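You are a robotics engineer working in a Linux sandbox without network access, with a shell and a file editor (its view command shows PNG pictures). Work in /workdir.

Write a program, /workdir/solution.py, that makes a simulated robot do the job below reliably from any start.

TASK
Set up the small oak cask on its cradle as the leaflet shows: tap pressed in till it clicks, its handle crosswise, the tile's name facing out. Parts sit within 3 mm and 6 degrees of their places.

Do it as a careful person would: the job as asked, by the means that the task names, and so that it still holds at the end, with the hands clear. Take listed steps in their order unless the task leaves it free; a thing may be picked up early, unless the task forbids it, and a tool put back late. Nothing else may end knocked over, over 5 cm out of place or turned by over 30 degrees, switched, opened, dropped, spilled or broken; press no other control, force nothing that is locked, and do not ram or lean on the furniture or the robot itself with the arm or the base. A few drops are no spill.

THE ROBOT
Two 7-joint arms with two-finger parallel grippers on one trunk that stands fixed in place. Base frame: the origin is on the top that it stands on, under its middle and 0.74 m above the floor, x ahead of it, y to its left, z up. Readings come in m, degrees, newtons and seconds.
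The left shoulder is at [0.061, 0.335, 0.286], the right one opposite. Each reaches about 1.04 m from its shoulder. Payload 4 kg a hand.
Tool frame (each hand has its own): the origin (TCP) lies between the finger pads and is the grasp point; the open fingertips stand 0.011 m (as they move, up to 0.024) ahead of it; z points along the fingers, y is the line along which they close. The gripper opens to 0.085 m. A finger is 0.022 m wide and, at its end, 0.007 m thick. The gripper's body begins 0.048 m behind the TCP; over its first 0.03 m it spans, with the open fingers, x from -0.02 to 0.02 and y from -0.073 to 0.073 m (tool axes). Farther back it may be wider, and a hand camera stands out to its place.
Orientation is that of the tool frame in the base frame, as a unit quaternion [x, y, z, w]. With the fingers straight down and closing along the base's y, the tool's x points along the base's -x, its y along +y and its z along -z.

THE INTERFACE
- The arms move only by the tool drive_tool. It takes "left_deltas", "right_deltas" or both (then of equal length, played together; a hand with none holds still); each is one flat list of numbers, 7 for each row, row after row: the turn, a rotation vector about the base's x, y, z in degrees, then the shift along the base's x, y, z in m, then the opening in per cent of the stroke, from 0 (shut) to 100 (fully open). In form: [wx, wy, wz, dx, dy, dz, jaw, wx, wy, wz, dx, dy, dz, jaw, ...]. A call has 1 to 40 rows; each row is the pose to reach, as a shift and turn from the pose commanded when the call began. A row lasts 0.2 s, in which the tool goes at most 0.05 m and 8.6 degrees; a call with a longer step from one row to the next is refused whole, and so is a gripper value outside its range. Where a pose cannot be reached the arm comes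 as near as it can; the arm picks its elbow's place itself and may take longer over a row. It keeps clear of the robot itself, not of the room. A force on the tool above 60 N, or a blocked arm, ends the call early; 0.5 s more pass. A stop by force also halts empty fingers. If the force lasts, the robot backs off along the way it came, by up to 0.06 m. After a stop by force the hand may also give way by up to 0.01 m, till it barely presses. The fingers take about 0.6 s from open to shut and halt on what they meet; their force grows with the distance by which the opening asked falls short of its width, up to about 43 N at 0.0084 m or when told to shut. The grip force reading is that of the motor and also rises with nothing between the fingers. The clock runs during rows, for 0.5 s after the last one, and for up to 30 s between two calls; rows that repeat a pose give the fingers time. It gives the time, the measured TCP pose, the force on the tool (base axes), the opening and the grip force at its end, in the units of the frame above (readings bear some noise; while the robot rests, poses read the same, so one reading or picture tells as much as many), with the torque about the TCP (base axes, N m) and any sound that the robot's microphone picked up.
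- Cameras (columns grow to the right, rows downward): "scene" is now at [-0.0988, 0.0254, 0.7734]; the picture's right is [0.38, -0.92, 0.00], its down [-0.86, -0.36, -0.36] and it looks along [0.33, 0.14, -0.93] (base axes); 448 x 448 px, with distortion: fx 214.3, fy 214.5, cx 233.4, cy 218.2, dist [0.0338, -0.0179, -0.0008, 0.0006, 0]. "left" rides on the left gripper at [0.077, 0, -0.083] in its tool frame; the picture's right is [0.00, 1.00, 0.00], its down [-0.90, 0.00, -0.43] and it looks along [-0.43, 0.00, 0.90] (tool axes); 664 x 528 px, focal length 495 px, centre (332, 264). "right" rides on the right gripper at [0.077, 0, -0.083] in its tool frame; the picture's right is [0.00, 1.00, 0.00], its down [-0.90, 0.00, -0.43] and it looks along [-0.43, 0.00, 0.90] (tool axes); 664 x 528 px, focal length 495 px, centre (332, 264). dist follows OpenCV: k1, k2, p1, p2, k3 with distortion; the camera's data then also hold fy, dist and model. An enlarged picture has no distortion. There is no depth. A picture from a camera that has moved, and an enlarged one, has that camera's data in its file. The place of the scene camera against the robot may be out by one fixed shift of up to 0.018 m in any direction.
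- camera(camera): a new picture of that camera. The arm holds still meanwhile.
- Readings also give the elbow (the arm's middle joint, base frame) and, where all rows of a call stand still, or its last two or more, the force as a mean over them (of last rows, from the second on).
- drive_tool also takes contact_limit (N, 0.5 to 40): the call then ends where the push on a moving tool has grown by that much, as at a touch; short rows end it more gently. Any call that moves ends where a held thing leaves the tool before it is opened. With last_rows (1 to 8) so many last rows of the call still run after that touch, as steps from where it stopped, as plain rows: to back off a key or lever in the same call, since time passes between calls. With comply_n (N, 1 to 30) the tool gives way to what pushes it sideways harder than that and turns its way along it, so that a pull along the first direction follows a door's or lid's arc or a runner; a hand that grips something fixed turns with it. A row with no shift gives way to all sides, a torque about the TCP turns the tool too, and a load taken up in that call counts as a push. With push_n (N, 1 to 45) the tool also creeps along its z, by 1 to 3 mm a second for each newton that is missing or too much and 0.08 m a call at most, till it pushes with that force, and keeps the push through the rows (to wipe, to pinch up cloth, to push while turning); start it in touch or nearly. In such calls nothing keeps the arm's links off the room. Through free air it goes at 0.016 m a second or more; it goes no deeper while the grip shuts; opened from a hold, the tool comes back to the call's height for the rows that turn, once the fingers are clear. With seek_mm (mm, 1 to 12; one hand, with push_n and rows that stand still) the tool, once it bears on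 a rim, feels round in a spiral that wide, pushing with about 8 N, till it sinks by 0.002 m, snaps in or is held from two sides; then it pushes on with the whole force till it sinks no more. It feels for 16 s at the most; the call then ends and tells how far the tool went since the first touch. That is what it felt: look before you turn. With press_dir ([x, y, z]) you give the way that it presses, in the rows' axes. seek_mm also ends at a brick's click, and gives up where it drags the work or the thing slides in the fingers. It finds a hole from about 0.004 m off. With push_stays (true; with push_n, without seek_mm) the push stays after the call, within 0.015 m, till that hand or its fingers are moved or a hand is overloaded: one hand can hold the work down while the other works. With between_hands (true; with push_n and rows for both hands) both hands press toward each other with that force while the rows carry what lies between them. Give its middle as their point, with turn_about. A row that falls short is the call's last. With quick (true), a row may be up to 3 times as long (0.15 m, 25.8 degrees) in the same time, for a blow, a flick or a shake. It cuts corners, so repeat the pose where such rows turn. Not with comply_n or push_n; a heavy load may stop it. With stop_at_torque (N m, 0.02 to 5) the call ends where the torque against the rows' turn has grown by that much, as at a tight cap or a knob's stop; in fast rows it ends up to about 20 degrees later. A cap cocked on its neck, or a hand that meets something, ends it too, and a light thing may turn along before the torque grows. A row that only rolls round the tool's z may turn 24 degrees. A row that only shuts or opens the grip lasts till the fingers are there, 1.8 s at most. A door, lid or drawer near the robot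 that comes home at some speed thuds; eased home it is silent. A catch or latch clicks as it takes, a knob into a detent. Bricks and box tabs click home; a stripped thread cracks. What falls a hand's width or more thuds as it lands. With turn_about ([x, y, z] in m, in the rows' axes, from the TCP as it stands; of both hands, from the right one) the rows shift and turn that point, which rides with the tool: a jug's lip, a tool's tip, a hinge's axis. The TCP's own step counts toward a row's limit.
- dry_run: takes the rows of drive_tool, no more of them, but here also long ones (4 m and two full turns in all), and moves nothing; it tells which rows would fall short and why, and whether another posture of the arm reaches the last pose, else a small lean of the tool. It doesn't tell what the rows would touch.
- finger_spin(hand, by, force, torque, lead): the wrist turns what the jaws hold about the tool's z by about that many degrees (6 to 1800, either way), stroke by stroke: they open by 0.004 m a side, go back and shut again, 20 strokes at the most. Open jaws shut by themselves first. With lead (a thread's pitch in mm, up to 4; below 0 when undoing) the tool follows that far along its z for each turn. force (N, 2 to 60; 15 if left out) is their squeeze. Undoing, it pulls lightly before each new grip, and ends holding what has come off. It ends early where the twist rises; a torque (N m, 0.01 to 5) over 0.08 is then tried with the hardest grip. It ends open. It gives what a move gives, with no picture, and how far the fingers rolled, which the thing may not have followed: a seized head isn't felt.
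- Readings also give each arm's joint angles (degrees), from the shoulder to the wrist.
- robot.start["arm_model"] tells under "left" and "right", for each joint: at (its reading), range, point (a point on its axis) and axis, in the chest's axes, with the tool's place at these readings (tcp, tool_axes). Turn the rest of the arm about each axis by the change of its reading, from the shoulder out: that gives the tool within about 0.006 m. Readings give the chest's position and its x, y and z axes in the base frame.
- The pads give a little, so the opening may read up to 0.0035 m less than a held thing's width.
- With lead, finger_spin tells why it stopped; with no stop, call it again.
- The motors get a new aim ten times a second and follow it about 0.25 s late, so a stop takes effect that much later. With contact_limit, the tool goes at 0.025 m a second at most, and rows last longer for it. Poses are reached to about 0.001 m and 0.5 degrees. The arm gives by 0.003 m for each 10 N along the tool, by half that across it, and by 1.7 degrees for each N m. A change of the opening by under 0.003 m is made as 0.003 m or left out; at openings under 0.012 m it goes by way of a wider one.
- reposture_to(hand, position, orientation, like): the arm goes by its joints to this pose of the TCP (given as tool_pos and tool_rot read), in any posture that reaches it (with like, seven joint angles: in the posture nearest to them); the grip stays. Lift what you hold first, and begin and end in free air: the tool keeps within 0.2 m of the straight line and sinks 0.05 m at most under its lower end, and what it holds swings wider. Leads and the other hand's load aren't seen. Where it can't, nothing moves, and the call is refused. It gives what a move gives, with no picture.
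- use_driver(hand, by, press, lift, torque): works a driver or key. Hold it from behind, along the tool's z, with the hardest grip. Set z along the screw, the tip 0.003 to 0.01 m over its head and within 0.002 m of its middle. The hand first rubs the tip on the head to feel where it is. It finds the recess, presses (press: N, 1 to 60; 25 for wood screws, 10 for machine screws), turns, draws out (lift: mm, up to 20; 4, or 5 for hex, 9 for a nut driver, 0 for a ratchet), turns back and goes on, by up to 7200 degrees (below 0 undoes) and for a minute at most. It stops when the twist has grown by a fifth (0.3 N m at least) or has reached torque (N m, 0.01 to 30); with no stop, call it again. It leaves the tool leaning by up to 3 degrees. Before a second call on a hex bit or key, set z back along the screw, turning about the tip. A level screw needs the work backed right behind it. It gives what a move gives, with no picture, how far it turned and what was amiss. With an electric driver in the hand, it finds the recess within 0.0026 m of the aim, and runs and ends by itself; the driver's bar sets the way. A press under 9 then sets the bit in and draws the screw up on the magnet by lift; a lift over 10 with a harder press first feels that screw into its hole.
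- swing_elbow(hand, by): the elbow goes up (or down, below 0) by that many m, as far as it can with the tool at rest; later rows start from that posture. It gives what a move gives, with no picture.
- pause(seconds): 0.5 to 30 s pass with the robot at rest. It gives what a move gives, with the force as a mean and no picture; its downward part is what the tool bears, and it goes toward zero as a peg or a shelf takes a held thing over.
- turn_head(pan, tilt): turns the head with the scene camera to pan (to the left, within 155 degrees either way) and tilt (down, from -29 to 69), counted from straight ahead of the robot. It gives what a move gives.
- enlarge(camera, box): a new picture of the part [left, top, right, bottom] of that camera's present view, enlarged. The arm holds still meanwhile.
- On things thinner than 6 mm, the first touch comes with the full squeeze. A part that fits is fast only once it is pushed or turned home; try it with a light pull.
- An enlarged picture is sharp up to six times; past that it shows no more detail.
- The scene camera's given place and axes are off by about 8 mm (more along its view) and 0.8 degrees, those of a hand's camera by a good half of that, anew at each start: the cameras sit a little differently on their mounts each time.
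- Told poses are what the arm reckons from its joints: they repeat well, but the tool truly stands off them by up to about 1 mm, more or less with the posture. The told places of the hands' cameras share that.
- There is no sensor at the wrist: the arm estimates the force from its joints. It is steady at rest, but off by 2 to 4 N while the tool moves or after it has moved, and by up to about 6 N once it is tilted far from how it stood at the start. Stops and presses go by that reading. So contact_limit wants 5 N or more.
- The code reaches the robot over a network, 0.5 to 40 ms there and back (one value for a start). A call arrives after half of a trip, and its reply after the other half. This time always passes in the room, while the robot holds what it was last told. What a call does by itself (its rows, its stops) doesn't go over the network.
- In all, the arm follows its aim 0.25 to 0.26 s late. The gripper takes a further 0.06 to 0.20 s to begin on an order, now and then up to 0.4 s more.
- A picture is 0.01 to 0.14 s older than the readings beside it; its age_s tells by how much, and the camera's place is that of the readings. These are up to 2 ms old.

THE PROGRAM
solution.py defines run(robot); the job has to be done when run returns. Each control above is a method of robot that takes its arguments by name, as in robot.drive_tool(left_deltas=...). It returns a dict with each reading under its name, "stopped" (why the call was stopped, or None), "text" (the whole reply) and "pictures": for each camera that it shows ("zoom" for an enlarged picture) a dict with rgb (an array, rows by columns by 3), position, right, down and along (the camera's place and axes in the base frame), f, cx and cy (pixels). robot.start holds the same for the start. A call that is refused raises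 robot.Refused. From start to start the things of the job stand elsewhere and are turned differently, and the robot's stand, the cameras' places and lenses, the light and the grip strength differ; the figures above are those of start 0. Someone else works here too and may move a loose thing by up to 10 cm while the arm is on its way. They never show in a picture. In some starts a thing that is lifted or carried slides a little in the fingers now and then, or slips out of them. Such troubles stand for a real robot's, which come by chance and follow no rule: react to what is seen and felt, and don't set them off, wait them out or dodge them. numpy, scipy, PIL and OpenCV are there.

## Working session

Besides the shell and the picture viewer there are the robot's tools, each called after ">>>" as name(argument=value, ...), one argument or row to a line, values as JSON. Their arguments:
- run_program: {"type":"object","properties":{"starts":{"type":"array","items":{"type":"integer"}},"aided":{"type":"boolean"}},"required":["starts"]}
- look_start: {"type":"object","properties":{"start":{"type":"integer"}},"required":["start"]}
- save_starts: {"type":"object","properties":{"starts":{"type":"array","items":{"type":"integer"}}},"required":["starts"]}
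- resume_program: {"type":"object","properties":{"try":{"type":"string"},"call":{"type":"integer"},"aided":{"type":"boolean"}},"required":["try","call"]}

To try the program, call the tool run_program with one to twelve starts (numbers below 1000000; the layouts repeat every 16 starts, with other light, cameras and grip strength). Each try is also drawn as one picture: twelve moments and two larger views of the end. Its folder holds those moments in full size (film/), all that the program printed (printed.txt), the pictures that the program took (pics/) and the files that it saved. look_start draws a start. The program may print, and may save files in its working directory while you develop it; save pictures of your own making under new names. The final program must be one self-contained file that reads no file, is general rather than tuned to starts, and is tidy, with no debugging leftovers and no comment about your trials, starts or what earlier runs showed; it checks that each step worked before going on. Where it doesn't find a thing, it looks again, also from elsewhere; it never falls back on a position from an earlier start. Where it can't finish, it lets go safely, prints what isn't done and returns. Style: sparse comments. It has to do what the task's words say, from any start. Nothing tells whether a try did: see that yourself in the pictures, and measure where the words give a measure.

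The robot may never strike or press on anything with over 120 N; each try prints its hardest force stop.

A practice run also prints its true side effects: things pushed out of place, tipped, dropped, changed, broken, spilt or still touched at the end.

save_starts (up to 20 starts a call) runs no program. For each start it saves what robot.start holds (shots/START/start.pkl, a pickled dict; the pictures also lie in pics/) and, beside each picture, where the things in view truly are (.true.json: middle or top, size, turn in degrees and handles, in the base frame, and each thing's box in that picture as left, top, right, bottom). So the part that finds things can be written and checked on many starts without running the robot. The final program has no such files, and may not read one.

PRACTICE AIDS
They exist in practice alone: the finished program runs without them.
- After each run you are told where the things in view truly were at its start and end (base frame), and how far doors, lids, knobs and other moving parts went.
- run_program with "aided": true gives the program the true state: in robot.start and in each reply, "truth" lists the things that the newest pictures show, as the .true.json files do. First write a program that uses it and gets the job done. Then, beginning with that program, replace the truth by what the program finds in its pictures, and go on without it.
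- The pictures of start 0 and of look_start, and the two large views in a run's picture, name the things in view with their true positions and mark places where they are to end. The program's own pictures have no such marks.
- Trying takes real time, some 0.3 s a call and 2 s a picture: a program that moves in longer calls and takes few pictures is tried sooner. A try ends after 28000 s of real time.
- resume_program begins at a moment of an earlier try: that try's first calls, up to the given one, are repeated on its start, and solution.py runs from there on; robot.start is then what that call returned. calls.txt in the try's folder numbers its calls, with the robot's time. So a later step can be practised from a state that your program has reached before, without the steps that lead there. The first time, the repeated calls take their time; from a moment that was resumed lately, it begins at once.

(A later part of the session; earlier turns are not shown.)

```bash
cd /workdir && awk '/== seat_cask/{f=1} f' runs/063_start208/log.txt | cut -c1-200 | head -130
```

```text
== seat_cask  56
== plan_cask  56
   slew right 40 rest [ 87. 160.  74.] slope 0 yaw -6
== take_cask  56
  57 drive r [242.2 248.3  77.3] F [0.5, -0.5, -1.2] [1.0, 2.0, 0.2] w 24.1 g 0.0 J [ 70  66  -4  39   1  90 -12]   
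  58 drive r [206.8 143.7 289.1] F [0.5, -0.5, -1.2] [1.0, 0.2, -1.0] w 24.1 g 0.0 J [ 68  39  -6  56   0 100 -13]   
  59 repos r [244.5  29.1 292.8] F [0.6, -0.6, -1.3] [-0.4, 1.8, -1.1] w 24.1 g 0.1 J [ 18  44   0 116 -69  98  71]   
  60 repos l [294.7 285.9 297.5] F [0.3, 0.6, -1.2] [-0.4, 1.6, -1.0] w 85.2 g 0.0 J [-17  -1  -7 113 -16  80 -50]   
  61 drive r [101.8  45.  198.7] F [0.3, 0.7, -1.3] [-1.0, 1.4, 0.4] w 24.1 g 0.0 J [ 26  59  -5 134 -78  83 102]   
62 see r slack [-0.07 -0.    0.02 -0.   -0.    0.02]
      cask 0.82 moved [ 0.36 -0.1  -0.19  0.    0.    0.02] 
  63 drive r [ 91.5  45.1 122.6] F [0.4, 0.7, -1.3] [-1.4, 2.1, -0.6] w 24.1 g 0.0 J [ 26  77  -5 137 -86  82 123]   
64 see r slack [ 0.04 -0.02 -0.03  0.    0.02  0.03]
      cask 0.66 moved [-0.85 -0.06  0.11  0.   -0.    0.03] 
  65 drive r [ 85.5  68.9 123. ] F [0.3, 0.6, -1.3] [-0.5, -1.7, -0.8] w 24.1 g 0.0 J [ 29  76  -7 136 -91  82 121]   
66 see r slack [ 0.07  0.03  0.02 -0.    0.03  0.04]
      cask 0.83 moved [ 0.72  0.47  0.18  0.01  0.   -0.26] 
  67 drive r [ 85.5  70.  122.3] F [0.3, 0.6, -1.3] [0.0, 1.5, -1.0] w 10.4 g 45.6 J [ 29  76  -8 136 -91  82 121]   
== carry_cask  67
  68 drive r [ 88.3 101.5 203.1] F [0.3, 0.6, -1.2] [-1.7, -0.4, -5.1] w 10.0 g 45.4 J [ 35  43 -10 138 -97  69  79]   
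  69 drive r [243.8  85.8 243.3] F [0.3, 0.6, -1.2] [0.0, -0.4, -5.6] w 9.6 g 45.9 J [ 22  42  -6 110 -68  80  49]   
70 see l slack [ 0.03 -0.07  0.11 -0.   -0.   -0.01]
      cradle 0.81 moved [-0.64  0.7   0.    0.   -0.    0.04] 
      cask 0.95 moved [ 0.94  3.23 -0.82  0.32 -0.46 -1.08] inhand [48.01 62.31 68.6 ]
  71 drive r [244.6  39.3 182. ] F [0.3, 0.6, -1.1] [-2.4, 1.6, -2.6] w 9.6 g 45.4 J [ 12  61 -10 111 -65  86  78]   
72 see l slack [ 0.01 -0.04  0.05 -0.   -0.01 -0.01]
      cradle 0.84 moved [-0.06  0.31  0.    0.   -0.   -0.01] 
      cask 0.92 moved [ 0.17 -2.94 -3.86 -2.93 -0.39  0.09] inhand [49.75 59.7  70.38]
  73 drive r [244.6  25.4 165.1] F [0.3, 0.6, -1.1] [-1.9, 1.5, -2.3] w 9.6 g 45.6 J [  9  69 -12 109 -62  88  88]   
  74 drive r [245.   24.4 163.5] F [0.4, 0.6, -1.0] [-2.4, -2.0, 0.9] w 9.6 g 45.9 J [  9  70 -12 108 -62  89  88]   
  75 drive r [245.1  24.1 163.7] F [0.3, 0.6, -1.0] [-3.0, 0.8, 0.9] w 23.7 g 0.2 J [  9  70 -12 108 -62  89  88]   
  76 drive r [244.8  -5.1 162.3] F [0.4, 0.6, -1.0] [-1.9, 1.2, -1.4] w 24.1 g 0.1 J [  6  70 -10 110 -58  90  89]   
77 see l slack [-0.    0.11 -0.13 -0.05 -0.01 -0.01]
      cradle 0.86 moved [-0.13 -0.34 -0.    0.   -0.   -0.03] 
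      cask 0.95 moved [-1.34 -1.49 -1.41 -1.16  0.35 -0.07] seat [-0.16 -2.96 -1.73 -1.02  0.23 -0.02]
77 see l slack [ 0.    0.08 -0.06 -0.04 -0.   -0.  ]
      cradle 0.86 moved [ 0.09  0.4  -0.    0.   -0.   -0.  ] 
      cask 0.94 moved [-0.07 -0.23 -0.27 -0.03  0.02 -0.02] seat [-0.15 -0.62 -0.28 -0.03  0.02 -0.02]
!! TROUBLE in seat_cask the cask does not sit right
PRINT Trying again: the cask does not sit right.
== recover  77
  78 repos l [360.1 640.2 300.3] F [0.7, 0.4, -1.0] [-2.1, 1.1, -1.7] w 85.2 g 0.0 J [-44  18   2  87  -1  76  17]   
  79 drive r [244.7  -5.  290.1] F [0.7, 0.3, -1.0] [-2.2, 0.2, -1.5] w 24.1 g 0.1 J [  5  51 -13 116 -62  95  78]   
  80 repos r [ 400.6 -250.2  300.5] F [0.7, 0.3, -1.0] [0.6, 1.1, 0.3] w 24.1 g 0.1 J [ 15   7   3 101   0  73  18]   
== seat_cask  80
== plan_cask  80
   slew right 30 rest [235. 117. 116.] slope 1 yaw 0
== take_cask  80
  81 drive r [ 400.5 -250.   300.2] F [0.6, 0.3, -1.0] [0.6, 1.0, 0.3] w 24.1 g 0.2 J [ 15   7   3 101   0  73  18]   
  82 repos r [243.1  29.8 292.6] F [0.5, 0.4, -1.0] [-1.5, 1.7, -0.6] w 24.1 g 0.0 J [ 14  42  -1 125 -75  93  78]   
  83 repos l [294.  287.1 298.1] F [1.7, 1.5, -0.1] [-1.6, 1.7, -0.5] w 85.2 g 0.0 J [-19  -1  -8 113 -16  80 -50]   
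  84 drive r [242.6   2.3 242.4] F [1.7, 1.5, -0.1] [-1.5, 1.0, -1.6] w 24.1 g 0.1 J [ 11  49   1 126 -71  91  86]   
85 see r slack [ 0.39  0.02  0.03 -0.    0.07  0.04]
      cask 0.72 moved [0.83 0.07 1.07 0.01 0.   0.01] 
  86 drive r [242.9   2.8 168.4] F [1.7, 1.4, -0.1] [-0.2, 0.8, 0.5] w 23.7 g 0.1 J [ 12  62   1 123 -71  89  95]   
87 see r slack [ 0.23  0.01 -0.01 -0.    0.04  0.03]
      cask 0.69 moved [-0.16  0.42  0.64  0.   -0.    0.15] 
  88 drive r [242.3  25.7 168.6] F [1.7, 1.5, -0.2] [-2.4, -2.9, 0.4] w 23.7 g 0.1 J [ 14  61   0 122 -74  88  92]   
89 see r slack [ 0.1   0.01  0.04 -0.    0.06  0.07]
      cask 0.78 moved [ 0.92 -0.41  0.26  0.01  0.   -0.26] 
  90 drive r [242.2  26.9 168.9] F [1.7, 1.5, -0.1] [-2.6, -1.2, 0.2] w 10.0 g 45.8 J [ 14  61  -1 122 -74  88  93]   
== carry_cask  90
  91 drive r [242.4  58.4 246.9] F [1.7, 1.4, -0.1] [-1.9, 0.5, -6.2] w 9.6 g 45.8 J [ 23  36   2 122 -75  80  58]   
  92 drive r [241.3  86.  245. ] F [1.7, 1.3, -0.2] [-0.4, 0.3, -4.7] w 9.6 g 46.6 J [ 26  37   1 120 -78  78  57]   
93 see l slack [-0.    0.05 -0.06 -0.03 -0.   -0.  ]
      cradle 0.85 moved [-0.07 -0.2  -0.    0.   -0.    0.03] 
      cask 0.95 moved [ 0.04  2.56  0.33  0.15 -0.79 -0.54] inhand [36.69 62.37 75.49]
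  94 drive r [242.5  38.6 181.3] F [1.7, 1.3, -0.2] [-1.0, 1.1, -2.9] w 9.6 g 45.7 J [ 16  60  -2 122 -75  88  90]   
95 see l slack [-0.    0.03 -0.04 -0.02 -0.   -0.  ]
      cradle 0.87 moved [-0.02  0.12 -0.    0.   -0.   -0.05] 
      cask 0.93 moved [ 0.1  -2.06 -3.05 -2.16 -0.46  0.42] inhand [38.6  58.85 78.58]
  96 drive r [242.1  25.2 164.8] F [1.7, 1.2, -0.2] [-0.7, 1.4, -2.8] w 9.6 g 45.4 J [ 12  69  -4 118 -72  92  99]   
  97 drive r [242.   24.  163.2] F [1.6, 1.4, -0.2] [-1.0, -3.1, 1.0] w 9.6 g 45.8 J [ 12  70  -4 118 -72  92  99]   
  98 drive r [242.1  23.8 162.9] F [1.7, 1.3, -0.3] [-0.7, 1.4, -0.7] w 23.7 g 0.1 J [ 12  70  -4 118 -72  92  99]   
  99 drive r [242.6  -5.  162.2] F [1.6, 1.3, -0.2] [-1.0, 1.2, -0.8] w 23.7 g 0.2 J [  9  70  -2 119 -68  93 101]   
100 see l slack [-0.01  0.1  -0.13 -0.04 -0.01 -0.01]
      cradle 0.84 moved [-0.07 -0.61 -0.    0.   -0.   -0.01] 
      cask 0.92 moved [ 0.78 -1.13 -1.13 -0.69 -0.12 -0.03] seat [ 0.27 -1.85 -1.91 -0.64 -0.11  0.35]
100 see l slack [ 0.    0.03 -0.02 -0.02 -0.01 -0.01]
      cradle 0.83 moved [ 0.03  0.25 -0.    0.   -0.   -0.01] 
      cask 0.93 moved [ 0.08 -0.08 -0.35  0.03 -0.11  0.07] seat [ 0.05 -0.34 -0.36  0.03 -0.11  0.07]
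!! TROUBLE in seat_cask the cask does not sit right
PRINT Trying again: the cask does not sit right.
== recover  100
  101 repos l [359.7 640.2 300. ] F [-0.4, -0.4, -1.3] [-1.1, 1.3, -0.7] w 85.2 g 0.1 J [-44  18   2  87  -1  76  17]   
  102 drive r [242.   -5.4 290.3] F [-0.4, -0.4, -1.3] [-2.5, 0.1, 0.0] w 23.7 g 0.0 J [  8  49  -3 126 -70  98  87]   
  103 repos r [ 399.6 -249.8  300.4] F [-0.4, -0.4, -1.3] [0.1, 0.9, 0.4] w 23.7 g 0.1 J [ 17   7   4 101   0  73  17]   
== seat_cask  103
== plan_cask  103
   slew right 30 rest [235. 118. 116.] slope 1 yaw 0
== take_cask  103
  104 drive r [ 399.8 -249.6  299.9] F [-0.4, -0.4, -1.3] [-0.1, 0.9, 0.3] w 23.7 g 0.1 J [ 17   7   4 101   0  73  17]   
  105 repos r [243.   28.7 292.3] F [-0.4, -0.4, -1.4] [-2.2, 0.5, -0.8] w 23.7 g 0.1 J [ 14  42  -2 126 -75  92  78]   
  106 repos l [293.5 286.8 297.8] F [1.1, 0.5, -2.7] [-2.3, 0.5, -0.6] w 85.2 g 0.0 J [-19  -1  -8 113 -16  80 -50]   
  107 drive r [243.1   4.1 241.5] F [1.1, 0.5, -2.7] [-1.8, 0.7, -0.6] w 23.7 g 0.0 J [ 11  50   0 126 -71  91  85]   
108 see r slack [ 0.51  0.03 -0.   -0.01  0.06 -0.02]
      cask 0.72 moved [ 0.48  0.57  1.44 -0.01  0.01 -0.37] 
  109 drive r [242.9   4.2 168.1] F [1.1, 0.5, -2.7] [-2.3, -0.6, -1.3] w 23.7 g 0.0 J [ 11  62   0 123 -71  88  94]   
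110 see r slack [ 0.25 -0.01 -0.02  0.    0.04  0.02]
      cask 0.67 moved [-0.51 -0.02  0.71  0.   -0.    0.18] 
  111 drive r [242.6  26.6 168.7] F [1.2, 0.4, -2.6] [-2.4, -4.8, -0.7] w 23.7 g 0.0 J [ 14  62  -2 122 -74  87  93]   
112 see r slack [ 0.2   0.02  0.05 -0.    0.   -0.03]
      cask 0.82 moved [ 1.2  -0.26  0.56 -0.01  0.   -0.18] 
  113 drive r [242.7  27.6 168.5] F [1.1, 0.4, -2.6] [-1.8, -2.5, -1.6] w 10.0 g 45.5 J [ 14  62  -2 122 -74  87  93]   
== carry_cask  113
  114 drive r [242.8  60.1 247.9] F [1.1, 0.4, -2.6] [-0.7, 1.2, -7.2] w 9.6 g 45.7 J [ 24  36   3 122 -75  80  58]   
  115 drive r [240.9  86.  245.1] F [1.2, 0.4, -2.6] [-0.5, 1.5, -5.3] w 9.6 g 45.0 J [ 26  37   0 121 -78  77  57]   
116 see l slack [ 0.   -0.04  0.05 -0.01 -0.01 -0.01]
      cradle 0.83 moved [ 0.12  0.13  0.    0.   -0.    0.05] 
      cask 0.94 moved [ 0.59  2.97  0.12  0.3  -0.64 -0.99] inhand [36.38 62.51 76.07]
  117 drive r [242.7  38.2 182.4] F [1.2, 0.4, -2.6] [-2.4, -0.1, -1.9] w 9.6 g 45.7 J [ 15  60  -2 121 -75  88  90]   
118 see l slack [ 0.   -0.08  0.08  0.   -0.01 -0.01]
      cradle 0.80 moved [-0.03  0.07  0.    0.   -0.    0.01] 
      cask 0.93 moved [ 0.56 -3.01 -4.35 -2.9  -0.4  -0.15] inhand [38.08 60.36 77.84]
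  119 drive r [242.   25.  165.4] F [1.2, 0.4, -2.6] [-1.6, 1.0, -3.5] w 9.6 g 45.8 J [ 12  70  -5 118 -72  91 100]   
  120 drive r [242.1  24.4 164.4] F [1.1, 0.4, -2.6] [-2.1, -4.0, 0.5] w 9.6 g 45.4 J [ 11  70  -5 118 -72  92 100]   
  121 drive r [242.2  24.1 164.5] F [1.1, 0.4, -2.6] [-2.0, -1.2, -0.7] w 23.7 g 0.1 J [ 11  70  -5 118 -71  92 100]   
  122 drive r [241.4  -5.6 164.5] F [1.2, 0.4, -2.7] [-3.1, -0.3, -1.3] w 23.7 g 0.1 J [  8  70  -3 119 -67  92 101]   
123 see l slack [-0.    0.07 -0.08 -0.04 -0.   -0.  ]
      cradle 0.83 moved [-0.07 -0.2  -0.    0.   -0.   -0.01] 
      cask 0.93 moved [ 0.39 -1.22 -2.21 -0.73 -0.03  0.57] seat [ 0.26 -1.77 -2.03 -0.64 -0.    0.29]
123 see l slack [ 0.   -0.05  0.06 -0.01 -0.01 -0.01]
      cradle 0.81 moved [ 0.03  0.23  0.    0.   -0.    0.  ] 
      cask 0.93 moved [ 0.07 -0.05 -0.49  0.04 -0.1   0.06] seat [ 0.04 -0.27 -0.49  0.04 -0.1   0.06]
!! TROUBLE in seat_cask the cask does not sit right
PRINT Trying again: the cask does not sit right.
== recover  123
  124 repos l [359.8 639.9 299.8] F [-0.3, -3.0, -1.1] [-3.1, -0.3, -1.5] w 85.2 g 0.1 J [-45  18   2  87  -1  76  17]   
  125 drive r [241.3  -5.5 290.3] F [-0.4, -3.0, -1.0] [-1.3, 1.9, -1.0] w 23.7 g 0.1 J [  7  49  -4 126 -69  97  88]   
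  126 repos r [ 400.2 -249.8  299.7] F [-0.2, -3.0, -1.0] [1.4, 1.4, 0.7] w 23.7 g 0.2 J [ 16   7   3 101   0  73  17]   
```

```bash
cd /workdir && awk '/== fit_part bung/{f=1} f' runs/063_start212/log.txt | cut -c1-200 | head -150
```

```text
== fit_part bung 157
== take bung 157
== plan bung 157
   plan: side 17.0 30.0 lean 0.0 roll 0.0
  158 repos l [267.7 530.7 289.9] F [0.0, 0.4, -0.7] [-0.4, 2.3, 0.0] w 85.0 g 0.0 J [-37  -1   8 111   0  70  27]   
  159 drive l [268.6 530.9 106.2] F [-0.3, -0.3, -2.4] [-0.3, 2.3, 0.1] w 85.0 g 0.1 J [-38  18   7 132  -4  31  32]   
160 see l slack [-0.    0.68 -1.46 -0.07  0.05  0.03]
      tap holder 1.00 moved [-0.07  0.29 -0.01  0.    0.   -0.03] 
      bung 0.91 moved [ 0.12  0.45 -0.01 -0.23  0.21 -0.03] seat [ 0.19  0.2   0.01 -0.23  0.2   0.  ]
  161 drive l [266.4 530.6  91.1] F [-1.0, 0.8, -0.4] [-0.5, 2.2, 0.0] w 47.2 g 0.0 J [-40  20   6 133  -6  27  34]   
  162 drive l [267.9 530.9  56.2] F [0.7, -0.4, -0.4] [-0.5, 2.1, -0.1] w 47.2 g 0.1 J [-41  26   4 135  -7  18  35]   
163 see l slack [ 0.01  0.56 -1.22 -0.05  0.04  0.02]
      tap holder 1.00 moved [ 0.15  0.31 -0.01  0.    0.01  0.04] 
      bung 0.89 moved [ 0.09  0.32  0.06  0.22 -0.19  0.04] seat [ 0.13  0.16  0.08 -0.01  0.01  0.  ]
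  164 drive l [267.9 530.9  56.2] F [0.4, -0.5, -0.4] [-0.4, 2.4, -0.2] w 26.9 g 42.7 J [-41  26   4 135  -7  18  35]   
  165 drive l [268.3 531.2  81.1] F [-0.6, -0.4, -0.5] [-0.6, 2.1, 0.1] w 26.9 g 42.8 J [-40  22   6 134  -6  24  34]   
== set_in bung 165
  166 drive l [286.9 169.4 252.4] F [-1.0, 0.0, -1.6] [-0.6, 2.4, -0.2] w 25.7 g 38.4 J [ -5   1 -40 116   0  63 -64]   
167 see l slack [ 0.01  0.44 -0.84 -0.07 -0.04 -0.02]
      cradle 0.82 moved [ 0.45  0.27 -0.01 -0.01 -0.01 -0.09] 
      cask 0.97 moved [ 0.08  0.12  0.01  0.01 -0.6   0.03] seat [-0.09 -1.47 -0.26 -0.18  0.07 -0.  ]
      bung 0.24 moved [ 0.09  0.45 -3.91 -0.05 -0.   -0.06] inhand [-1.76 -0.07 46.03]
!! TROUBLE in set_in the bung is not where it was expected
!! TROUBLE in fit_part the bung is not where it was expected
PRINT Trying again: the bung is not where it was expected.
== recover  167
  168 drive l [287.  169.9 289.8] F [-1.0, -0.3, -3.4] [-0.5, 2.3, 0.0] w 25.7 g 39.0 J [ -6  -2 -39 111  -2  70 -62]   
  169 repos l [359.6 640.6 299.7] F [-1.7, -1.7, -2.7] [-0.5, 2.2, -0.2] w 25.7 g 39.4 J [-45  18   1  87   0  76  16]   
== fit_part bung 169
  170 repos l [285.3 168.8 290.6] F [-0.6, -0.5, -1.4] [-0.4, 2.3, -0.1] w 25.7 g 39.0 J [ 34  -3  -1 112   0  70 -65]   
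  171 drive l [285.3 169.8 276.2] F [0.7, 0.3, -1.7] [-0.5, 2.2, 0.1] w 25.7 g 39.4 J [ 33  -2  -2 114   0  67 -65]   
== set_in bung 171
  172 drive l [286.2 169.8 255.8] F [-0.9, -1.0, -2.1] [-0.6, 2.2, -0.2] w 25.7 g 39.6 J [ 33  -1  -2 118   0  63 -65]   
173 see l slack [ 0.01  0.46 -0.97 -0.07 -0.04 -0.02]
      cradle 0.85 moved [-0.07 -0.12 -0.01 -0.01 -0.01 -0.02] 
      cask 0.97 moved [-0.07 -0.14 -0.04 -0.   -0.03 -0.01] seat [-0.08 -1.5  -0.29 -0.18  0.04  0.01]
      bung 0.26 moved [-0.15  1.26 -0.81  1.74 -0.19  0.06] inhand [-3.45 -0.05 46.9 ]
!! TROUBLE in set_in the bung is not where it was expected
!! TROUBLE in fit_part the bung is not where it was expected
PRINT Trying again: the bung is not where it was expected.
== recover  173
  174 drive l [286.  170.3 290. ] F [0.2, 0.0, -2.9] [-0.6, 2.5, 0.1] w 25.7 g 39.5 J [ 33  -3  -2 113   0  70 -65]   
  175 repos l [360.1 640.2 300. ] F [0.3, -1.4, -1.8] [-0.7, 2.3, -0.2] w 25.7 g 39.3 J [-44  18   3  87  -1  76  17]   
== fit_part bung 175
  176 repos l [284.5 169.4 289.7] F [-0.2, 0.4, -1.9] [-0.5, 2.3, -0.1] w 25.7 g 38.5 J [ 34  -3  -1 113   0  70 -65]   
  177 drive l [285.7 169.2 277.5] F [0.0, -0.1, -0.7] [-0.6, 2.2, 0.0] w 25.7 g 38.9 J [ 34  -2  -1 114   0  68 -65]   
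== set_in bung 177
  178 drive l [286.4 169.2 257.4] F [0.3, -0.6, -1.8] [-0.6, 2.4, -0.2] w 25.7 g 39.1 J [ 34  -1  -2 118   2  63 -67]   
179 see l slack [ 0.01  0.45 -1.01 -0.07 -0.04 -0.02]
      cradle 0.85 moved [-0.08  0.02 -0.01 -0.01 -0.01 -0.01] 
      cask 0.96 moved [-0.07 -0.07 -0.04 -0.    0.02  0.01] seat [-0.05 -1.6  -0.33 -0.18  0.06  0.03]
      bung 0.27 moved [ 0.1  -0.34  0.06 -0.05 -0.1   0.08] inhand [-3.5  -0.07 46.74]
!! TROUBLE in set_in the bung is not where it was expected
!! TROUBLE in fit_part the bung is not where it was expected
PRINT Trying again: the bung is not where it was expected.
== recover  179
  180 drive l [286.8 169.7 290.6] F [-0.5, -0.5, -1.4] [-0.8, 2.4, -0.3] w 25.7 g 39.4 J [ 34  -3  -2 113   1  69 -67]   
  181 repos l [359.8 640.7 299.7] F [-1.3, -1.8, -1.3] [-0.6, 2.2, -0.2] w 25.7 g 39.2 J [-44  17   3  87  -1  75  17]   
== fit_part bung 181
  182 repos l [284.8 169.1 289.6] F [0.7, 0.4, -0.9] [-0.6, 2.5, 0.0] w 25.7 g 38.8 J [ 33  -3  -2 112   0  70 -65]   
  183 drive l [284.8 169.1 277.1] F [-1.8, -1.4, -2.1] [-0.5, 2.2, -0.1] w 25.7 g 39.1 J [ 33  -2  -2 114   0  68 -64]   
== set_in bung 183
  184 drive l [286.2 169.9 257.4] F [-0.4, -0.5, -2.1] [-0.6, 2.4, -0.1] w 25.7 g 39.3 J [ 34  -2  -3 118   2  62 -68]   
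185 see l slack [ 0.01  0.42 -0.94 -0.07 -0.04 -0.02]
      cradle 0.85 moved [ 0.23  0.   -0.01 -0.01 -0.01  0.02] 
      cask 0.96 moved [ 0.18  0.04  0.01 -0.    0.02 -0.  ] seat [-0.09 -1.58 -0.31 -0.18  0.09  0.01]
      bung 0.29 moved [-0.22 -0.56  0.05 -0.12  0.09  0.06] inhand [-3.54 -0.14 46.8 ]
!! TROUBLE in set_in the bung is not where it was expected
!! TROUBLE in fit_part the bung is not where it was expected
PRINT Trying again: the bung is not where it was expected.
== recover  185
  186 drive l [286.6 169.7 289.9] F [-0.5, 0.4, -2.2] [-0.7, 2.2, -0.1] w 25.7 g 39.0 J [ 33  -4  -3 113   1  69 -67]   
  187 repos l [360.  640.2 299.6] F [-1.5, -0.8, -1.7] [-0.7, 2.2, 0.0] w 25.7 g 39.5 J [-45  18   1  87   0  76  17]   
== fit_part bung 187
  188 repos l [284.8 169.1 290.5] F [0.0, -0.6, -1.2] [-0.7, 2.2, -0.2] w 25.7 g 39.4 J [ 33  -3  -2 112   0  70 -65]   
  189 drive l [285.2 168.8 276.7] F [-0.1, 0.0, -1.2] [-0.5, 2.2, -0.3] w 25.7 g 39.5 J [ 33  -2  -2 114   0  67 -65]   
== set_in bung 189
  190 drive l [287.  169.6 256.9] F [-0.9, -0.7, -1.2] [-0.3, 2.5, -0.1] w 25.7 g 39.0 J [ 33  -1  -3 118   2  63 -67]   
191 see l slack [ 0.02  0.4  -0.93 -0.07 -0.04 -0.02]
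      cradle 0.81 moved [-0.39  0.25 -0.01 -0.01 -0.01 -0.02] 
      cask 0.96 moved [-0.37  0.2  -0.02 -0.    0.03 -0.01] seat [-0.05 -1.64 -0.32 -0.17  0.12  0.02]
      bung 0.32 moved [ 0.28 -0.41 -0.15 -0.1  -0.07  0.08] inhand [-3.54 -0.17 46.84]
  192 drive l [287.  169.8 234. ] F [-0.2, 0.2, -0.7] [-0.5, 2.2, 0.0] w 25.7 g 38.9 J [ 33   0  -3 121   2  57 -68]   
193 see l slack [ 0.    0.41 -0.93 -0.06 -0.05 -0.02]
      cradle 0.88 moved [ 0.23 -0.25 -0.01 -0.01 -0.01  0.03] 
      cask 0.96 moved [ 0.24 -0.26  0.01 -0.01  0.05  0.01] seat [-0.03 -1.67 -0.3  -0.18  0.18  0.  ]
      bung 0.36 moved [-0.32 -1.49  0.19 -2.07 -0.13 -0.06] inhand [-1.83 -0.12 46.79]
  194 drive l [286.7 169.9 227.9] F [-0.3, -0.7, -2.0] [-0.7, 2.4, 0.0] w 25.7 g 38.8 J [ 32   2  -2 121   0  58 -65]   
  195 drive l [286.9 169.8 219.9] F [-0.5, -0.1, -1.3] [-0.5, 2.3, 0.0] w 25.7 g 39.0 J [ 32   2  -2 122  -1  55 -64]   
  196 drive l [286.4 170.1 209.3] F [-0.9, -0.3, -0.8] [-0.5, 2.2, -0.1] w 25.7 g 39.3 J [ 32   3  -2 123  -1  54 -63]   
  197 drive l [286.5 170.1 209.3] F [-1.1, -0.3, -0.4] [-0.6, 2.3, 0.0] w 41.3 g 0.2 J [ 32   3  -2 123  -1  53 -63]   
  198 drive l [287.1 170.  249.1] F [-1.1, 0.5, -2.0] [-0.6, 2.2, 0.1] w 41.3 g 0.0 J [ 32   0  -2 118  -1  62 -63]   
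199 see l slack [ 0.01  0.44 -0.88 -0.07 -0.03 -0.02]
      cradle 0.92 moved [ 0.12  0.13 -0.01 -0.   -0.    0.01] 
      cask 0.96 moved [ 0.08  0.19  0.03  0.02 -0.71  0.  ] seat [-0.05 -1.62 -0.27 -0.15 -0.53 -0.  ]
      bung 0.85 moved [-0.39  0.81  5.43  3.32  7.29  0.37] seat [-0.3   0.7   3.98  4.23  6.77  0.02]
== press_home bung 199
  200 drive l [283.3 168.5 261.3] F [-1.3, 0.2, -2.2] [-0.5, 2.4, -0.2] w 0.0 g 24.4 J [ 32  -2  -3 117   0  64 -66]   
  201 drive l [283.5 168.1 231. ] F [0.1, 0.7, -2.4] [-0.7, 2.1, -0.1] w 0.0 g 24.7 J [ 32   1  -4 121   0  57 -66]   
  202 drive l [283.2 167.  227.2] F [-3.0, -1.6, 4.3] [-0.5, 2.3, 0.0] w 0.0 g 24.6 J [ 32   1  -4 122   0  56 -66]   
  203 drive l [282.7 166.3 225.8] F [-2.2, -1.5, 5.3] [-0.8, 2.3, 0.0] w 0.0 g 24.0 J [ 33   1  -4 122   1  56 -67]   
  204 drive l [283.1 164.4 224.2] F [0.5, -3.0, 10.1] [-0.7, 2.3, -0.1] w 0.0 g 33.2 J [ 33   1  -4 122   1  55 -67]   
  205 drive l [283.3 163.7 221.8] F [0.1, 0.9, 15.6] [-0.6, 2.3, -0.1] w 0.0 g 24.6 J [ 33   2  -4 122   1  55 -68]   
  206 drive l [283.3 163.6 221.7] F [-2.5, 2.8, 27.4] [-0.6, 2.3, -0.3] w 0.0 g 24.2 J [ 33   2  -4 122   1  55 -68]   
  207 drive l [283.3 163.7 221.6] F [-1.5, 1.5, 33.3] [-0.6, 2.3, -0.1] w 0.0 g 24.7 J [ 33   1  -4 122   1  55 -68]   
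  208 drive l [283.2 163.9 221.8] F [3.9, -0.4, 11.7] [-0.5, 2.4, 0.1] w 0.0 g 24.4 J [ 33   2  -4 122   1  55 -68]   
  209 drive l [281.4 165.1 223. ] F [-0.4, -0.2, -1.6] [-0.5, 2.4, 0.0] w 0.0 g 24.3 J [ 33   2  -4 122   1  56 -67]   
  210 drive l [283.3 168.3 261.7] F [-0.8, 1.1, -1.5] [-0.7, 2.2, -0.2] w 0.0 g 24.4 J [ 32  -2  -4 117   0  63 -65]   
  211 drive l [283.3 168.3 261.6] F [-0.7, 1.2, -1.5] [-0.5, 2.2, -0.2] w 47.6 g 0.1 J [ 32  -2  -4 117   0  63 -65]   
212 see l slack [ 0.02  0.41 -0.9  -0.06 -0.03 -0.02]
      cradle 0.86 moved [-0.18  0.01 -0.01 -0.   -0.01 -0.03] 
      cask 0.96 moved [-0.2   0.06 -0.01  0.03  0.12 -0.02] seat [-0.05 -1.58 -0.27 -0.12 -0.41  0.  ]
      bung 0.85 moved [ 1.3  -0.91 -4.44 -4.72 -6.94 -0.06] seat [ 0.38  0.05 -0.63 -0.58 -0.09  0.  ]
== fit_part vent peg 212
  213 drive l [283.3 168.4 290.2] F [-1.4, 1.5, -2.1] [-0.5, 2.1, 0.0] w 47.6 g 0.1 J [ 32  -4  -4 113   0  69 -65]   
  214 repos l [360.  640.2 300.1] F [0.2, 0.0, -2.3] [-0.5, 2.3, 0.0] w 47.6 g 0.1 J [-44  18   3  87  -1  76  17]   
== take vent peg 214
== plan vent peg 214
   plan: side 76.0 90.0 lean 0.0 roll 0.0
  215 repos r [166.9 -53.  289.8] F [0.6, -0.2, -2.0] [-0.6, 1.8, -0.5] w 74.5 g 0.1 J [ 50   1 -19 109   0  70   7]   
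  216 drive r [166.8 -51.8 108. ] F [0.5, -0.1, -2.0] [-1.3, 2.0, -0.3] w 74.5 g 0.0 J [ 54  20 -18 130  11  32  -4]   
217 see r slack [-0.    0.24 -0.46 -0.01  0.01  0.  ]
      tile holder 1.00 moved [ 0.41 -0.09 -0.    0.    0.01 -0.  ] 
      vent peg 0.80 moved [ 0.08 -0.06  0.04  0.01 -0.86 -0.  ] seat [-0.33  0.03  0.05  0.01 -0.86  0.  ]
  218 drive r [167.5 -53.4  92.3] F [0.4, 0.0, -2.0] [-0.3, 1.3, -0.4] w 33.1 g 0.1 J [ 56  22 -16 132  13  27  -6]   
  219 drive r [168.2 -52.1  57.4] F [0.2, -0.2, -2.3] [0.8, 1.4, -1.5] w 33.1 g 0.1 J [ 59  27 -12 134  16  20  -9]   
220 see r slack [-0.01  0.08 -0.2   0.03 -0.    0.  ]
      tile holder 0.83 moved [-0.17 -0.33 -0.   -0.    0.01  0.26] 
      vent peg 0.81 moved [ 0.31 -0.13 -0.01 -0.34  0.21  0.27] seat [ 0.15  0.02  0.05 -0.33 -0.66 -0.  ]
  221 drive r [168.2 -52.1  57.5] F [0.4, -0.1, -2.0] [1.2, 1.4, -0.1] w 12.9 g 42.4 J [ 59  27 -12 133  16  20  -9]   
  222 drive r [168.2 -51.8  82.4] F [0.2, -0.1, -2.2] [0.0, 1.6, 0.3] w 12.9 g 43.1 J [ 56  23 -15 132  14  26  -7]   
== set_in vent peg 222
  223 drive r [282.9 169.6 271.8] F [0.3, -0.2, -2.0] [0.4, 1.8, -0.7] w 12.9 g 42.8 J [ 56  36 -21  65  13  81  14]   
224 see r slack [ 0.05 -0.11  0.21  0.02  0.01  0.  ]
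      cradle 1.00 moved [-1.5  -0.09  0.   -0.    0.   -0.08] 
      cask 0.93 moved [-1.43 -0.43  0.34  0.01  0.02  0.03] seat [ 0.01 -1.92  0.06 -0.11 -0.39  0.11]
      bung 0.92 moved [0.12 1.23 0.96 0.29 0.03 0.03] seat [ 0.17 -0.15 -0.02 -0.3  -0.04 -0.  ]
      vent peg 0.81 moved [ 0.12  0.45 -0.46  0.51 -0.08  0.1 ] inhand [-0.07 -0.13 45.23]
  225 drive r [282.8 169.6 249.9] F [0.3, -0.4, -1.9] [0.3, 0.7, -0.6] w 12.9 g 42.8 J [ 55  37 -21  68  14  78  15]   
226 see r slack [-0.   -0.13  0.3   0.03 -0.01 -0.  ]
      cradle 1.00 moved [-0.13  0.3   0.   -0.   -0.    0.02] 
      cask 0.91 moved [-0.17  0.19  0.02 -0.04 -0.15 -0.01] seat [-0.03 -2.04  0.08 -0.15 -0.53  0.08]
      bung 0.85 moved [ 0.3   0.04  0.04  0.15 -0.2  -0.01] seat [ 0.12 -0.25 -0.01 -0.05 -0.35  0.  ]
      vent peg 0.76 moved [ 0.17  0.15 -0.41 -0.05 -0.11 -0.14] inhand [-0.34 -0.2  45.64]
  227 drive r [283.  169.8 246.3] F [0.3, -0.1, -1.9] [0.5, 1.3, 0.1] w 12.9 g 43.0 J [ 56  37 -21  68  14  78  14]   
  228 drive r [283.5 169.6 236.4] F [0.1, -0.1, -1.9] [0.1, 0.8, -0.8] w 12.9 g 42.8 J [ 56  37 -20  69  12  76  15]   
  229 drive r [283.2 169.4 224.7] F [0.5, -0.3, -2.0] [-0.6, 1.0, 1.2] w 12.9 g 42.9 J [ 56  37 -20  71  13  73  14]   
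  230 drive r [283.2 169.4 224.7] F [-0.1, -0.3, -1.9] [-0.5, 1.3, 1.1] w 26.1 g 0.1 J [ 56  37 -20  71  13  73  14]   
  231 drive r [282.3 169.4 264.8] F [0.2, -0.5, -2.0] [-0.3, 1.7, -1.8] w 26.1 g 0.2 J [ 56  36 -20  66  12  80  15]   
232 see r slack [-0.01 -0.18  0.32  0.03 -0.    0.  ]
```

```bash
cd /workdir && grep -n "def seat_cask" -A26 dev/src_058/65_cask.py; grep -n "def saddled" -A5 dev/src_058/65_cask.py; sed -n 78,124p runs/060_start2/log.txt | cut -c1-180; python3 dev/mont.py dev/m.png 2 1 runs/063_start212/v163.jpg runs/063_start212/v167.jpg runs/063_start212/v191.jpg runs/063_start212/v193.jpg
```

```text
107:    def seat_cask(self):
108-        """Lays the cask in its saddles, and rolls it there if the bung hole is not on top."""
109-        cask = self.cask
110-        if not self.saddled:
111-            self.move_cask()
112-        for _ in range(9):
113-            self.watch_cradle()
114-            view = self.left.look()
115-            cask.sit(self.cradle, SADDLE, LAID)
116-            self.study(view, cask)
117-            find_roll(view, cask)
118-            if self.study(view, cask)[cask] < SEEN:
119-                raise Missing(cask)
120-            if not self.saddled:
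121-                break
122-            roll = np.degrees(untwist(cask.T)[4])
123-            if abs(roll) < 1.5:
124-                return cask.sit(self.cradle, SADDLE, SADDLED)
125-            self.roll_cask(np.clip(-roll, -25, 25))
126-        raise Trouble('the cask does not sit right')
127-
128-    def hold_down(self):
129-        """Bears on the cask with open fingers, so that it neither slides nor tips under the other hand."""
130-        hand, astride = self.right, grip(-90, 10, (0, -22, 52.6), 64)
131-        if not self.held_down:
132-            hand.open(0.064)
133-            hand.travel([back(self.cask.place @ astride, 0.06), self.cask.place @ astride])
103:    def saddled(self):
104-        T = inv(self.cradle.T @ SADDLE) @ self.cask.place
105-        return (np.abs(T[:3, 3]) < np.array([2, 6, 2]) * MM).all() and angle(T[:3, 1], EY) < 3.5
106-
107-    def seat_cask(self):
108-        """Lays the cask in its saddles, and rolls it there if the bung hole is not on top."""
108 see l slack [-0.02  0.22 -0.12 -0.09  0.01  0.02]
      cradle 0.86 moved [ 1.1   1.44 -0.    0.01  0.    0.22] 
      cask 0.95 moved [ 0.85  0.14 -1.81 -0.64  0.05  0.1 ] seat [ 0.21 -6.39 -0.8  -1.89  0.12  0.22]
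108 see l slack [ 0.    0.35 -0.34 -0.1   0.   -0.  ]
      cradle 0.92 moved [ 0.03  0.16 -0.   -0.   -0.   -0.22] 
      cask 0.95 moved [-0.08 -0.16  0.07 -0.02  0.    0.01] seat [-0.08 -0.32  0.07 -0.02 -0.    0.23]
!! TROUBLE in seat_cask the cask does not sit right
PRINT Trying again: the cask does not sit right.
== recover  108
  109 repos l [360.1 640.4 299.6] F [-0.4, -0.4, -1.4] [-2.5, 0.8, -0.9] w 85.3 g 0.0 J [-44  18   3  87  -1  76  17]   
  110 drive r [329.4  46.3 289.9] F [-0.3, -0.4, -1.4] [-2.1, -0.1, -0.6] w 24.5 g 0.1 J [ 18  37   4 110 -73  88  78]   
  111 repos r [ 399.6 -250.   300.4] F [-0.4, -0.4, -1.4] [-1.4, -2.1, 0.4] w 24.5 g 0.0 J [ 17   7   5 101  -1  73  18]   
== find_again cask 111
  112 drive r [ 399.6 -250.   300.3] F [-0.3, -0.6, -1.3] [-1.4, -2.2, 0.4] w 85.3 g 0.1 J [ 17   7   5 101  -1  73  18]   
  113 repos r [312.4 166.5 311.9] F [-0.3, -0.4, -1.4] [-0.8, -2.9, -1.1] w 85.3 g 0.0 J [ 76  29  -1  73  26  74 -83]   
114 see r slack [-0.01  0.01 -0.03 -0.   -0.01  0.  ]
      cradle 0.85 moved [ 0.25 -0.28 -0.   -0.    0.    0.38] 
114 see r slack [-0.01 -0.    0.15 -0.   -0.01  0.  ]
      cradle 0.87 moved [-0.05 -0.12  0.   -0.   -0.   -0.  ] 
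      cask 0.98 moved [-0.35 -0.23  1.5  -0.    0.03 -0.3 ] seat [-0.3  -0.11  1.51 -0.    0.04 -0.29]
114 see r slack [-0.05 -0.    0.58 -0.01  0.1  -0.  ]
      cradle 0.89 moved [-0.13 -1.18  0.    0.02 -0.    0.03] 
      cask 0.98 moved [-0.2  -7.21  0.38 -1.9   0.17  0.16] seat [-0.07 -5.99  0.38 -1.92  0.17  0.13]
  115 repos r [ 400.1 -250.2  300.5] F [-0.3, -0.4, -1.3] [-0.3, -2.0, -0.3] w 85.3 g 0.2 J [ 17   7   5 101   0  73  17]   
== seat_cask  115
  116 repos l [405.2 337.8 297.8] F [-1.5, -1.9, -1.7] [-0.3, -2.1, -0.3] w 85.3 g 0.1 J [-16  15  -2  95 -14  84 -47]   
117 see l slack [ 0.03  0.37 -0.29 -0.11 -0.   -0.01]
      cradle 0.86 moved [-0.14  1.49 -0.   -0.   -0.   -0.34] 
      cask 0.94 moved [ 0.02  1.28 -0.71  0.    0.   -0.09] seat [ 0.13 -6.22 -0.37 -1.92  0.17  0.37]
117 see l slack [ 0.02  0.27 -0.21 -0.06 -0.02 -0.03]
      cradle 0.83 moved [-0.03  1.2  -0.   -0.   -0.01 -0.03] 
      cask 0.94 moved [-0.06  0.1  -0.45  0.02 -0.    0.01] seat [-0.02 -1.11 -0.49  0.03  0.    0.04]
!! TROUBLE in seat_cask the cask does not sit right
PRINT Trying again: the cask does not sit right.
== recover  117
  118 repos l [360.3 640.2 300.3] F [-0.9, -2.0, -1.6] [-0.3, -2.2, -0.3] w 85.3 g 0.0 J [-44  17   3  87  -1  76  17]   
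== find_again cask 118
  119 drive r [ 400.2 -249.9  300.4] F [-0.9, -2.3, -2.6] [-0.3, -2.2, -0.3] w 85.3 g 0.0 J [ 17   7   5 101   0  73  17]   
  120 repos r [312.  166.9 311.9] F [-0.9, -2.3, -2.7] [1.0, -2.8, -1.0] w 85.3 g 0.1 J [ 77  29   1  72  25  74 -82]   
121 see r slack [-0.05  0.03 -0.12  0.   -0.03  0.  ]
      cradle 0.81 moved [ 0.67 -1.2  -0.   -0.    0.    0.4 ] 
121 see r slack [-0.01 -0.    0.06  0.   -0.02  0.  ]
      cradle 0.82 moved [-0.01 -0.14  0.   -0.    0.   -0.  ] 
      cask 0.98 moved [-0.55  0.17  2.14 -0.05 -0.02 -0.3 ] seat [-0.54  0.3   2.14 -0.05 -0.02 -0.3 ]
121 see r slack [-0.05 -0.    0.42 -0.    0.09  0.  ]
      cradle 0.82 moved [-0.11 -1.22  0.    0.02 -0.    0.04] 
      cask 0.99 moved [-0.47 -7.45  0.99 -1.92  0.18  0.14] seat [-0.36 -6.18  0.98 -1.93  0.19  0.1 ]
```

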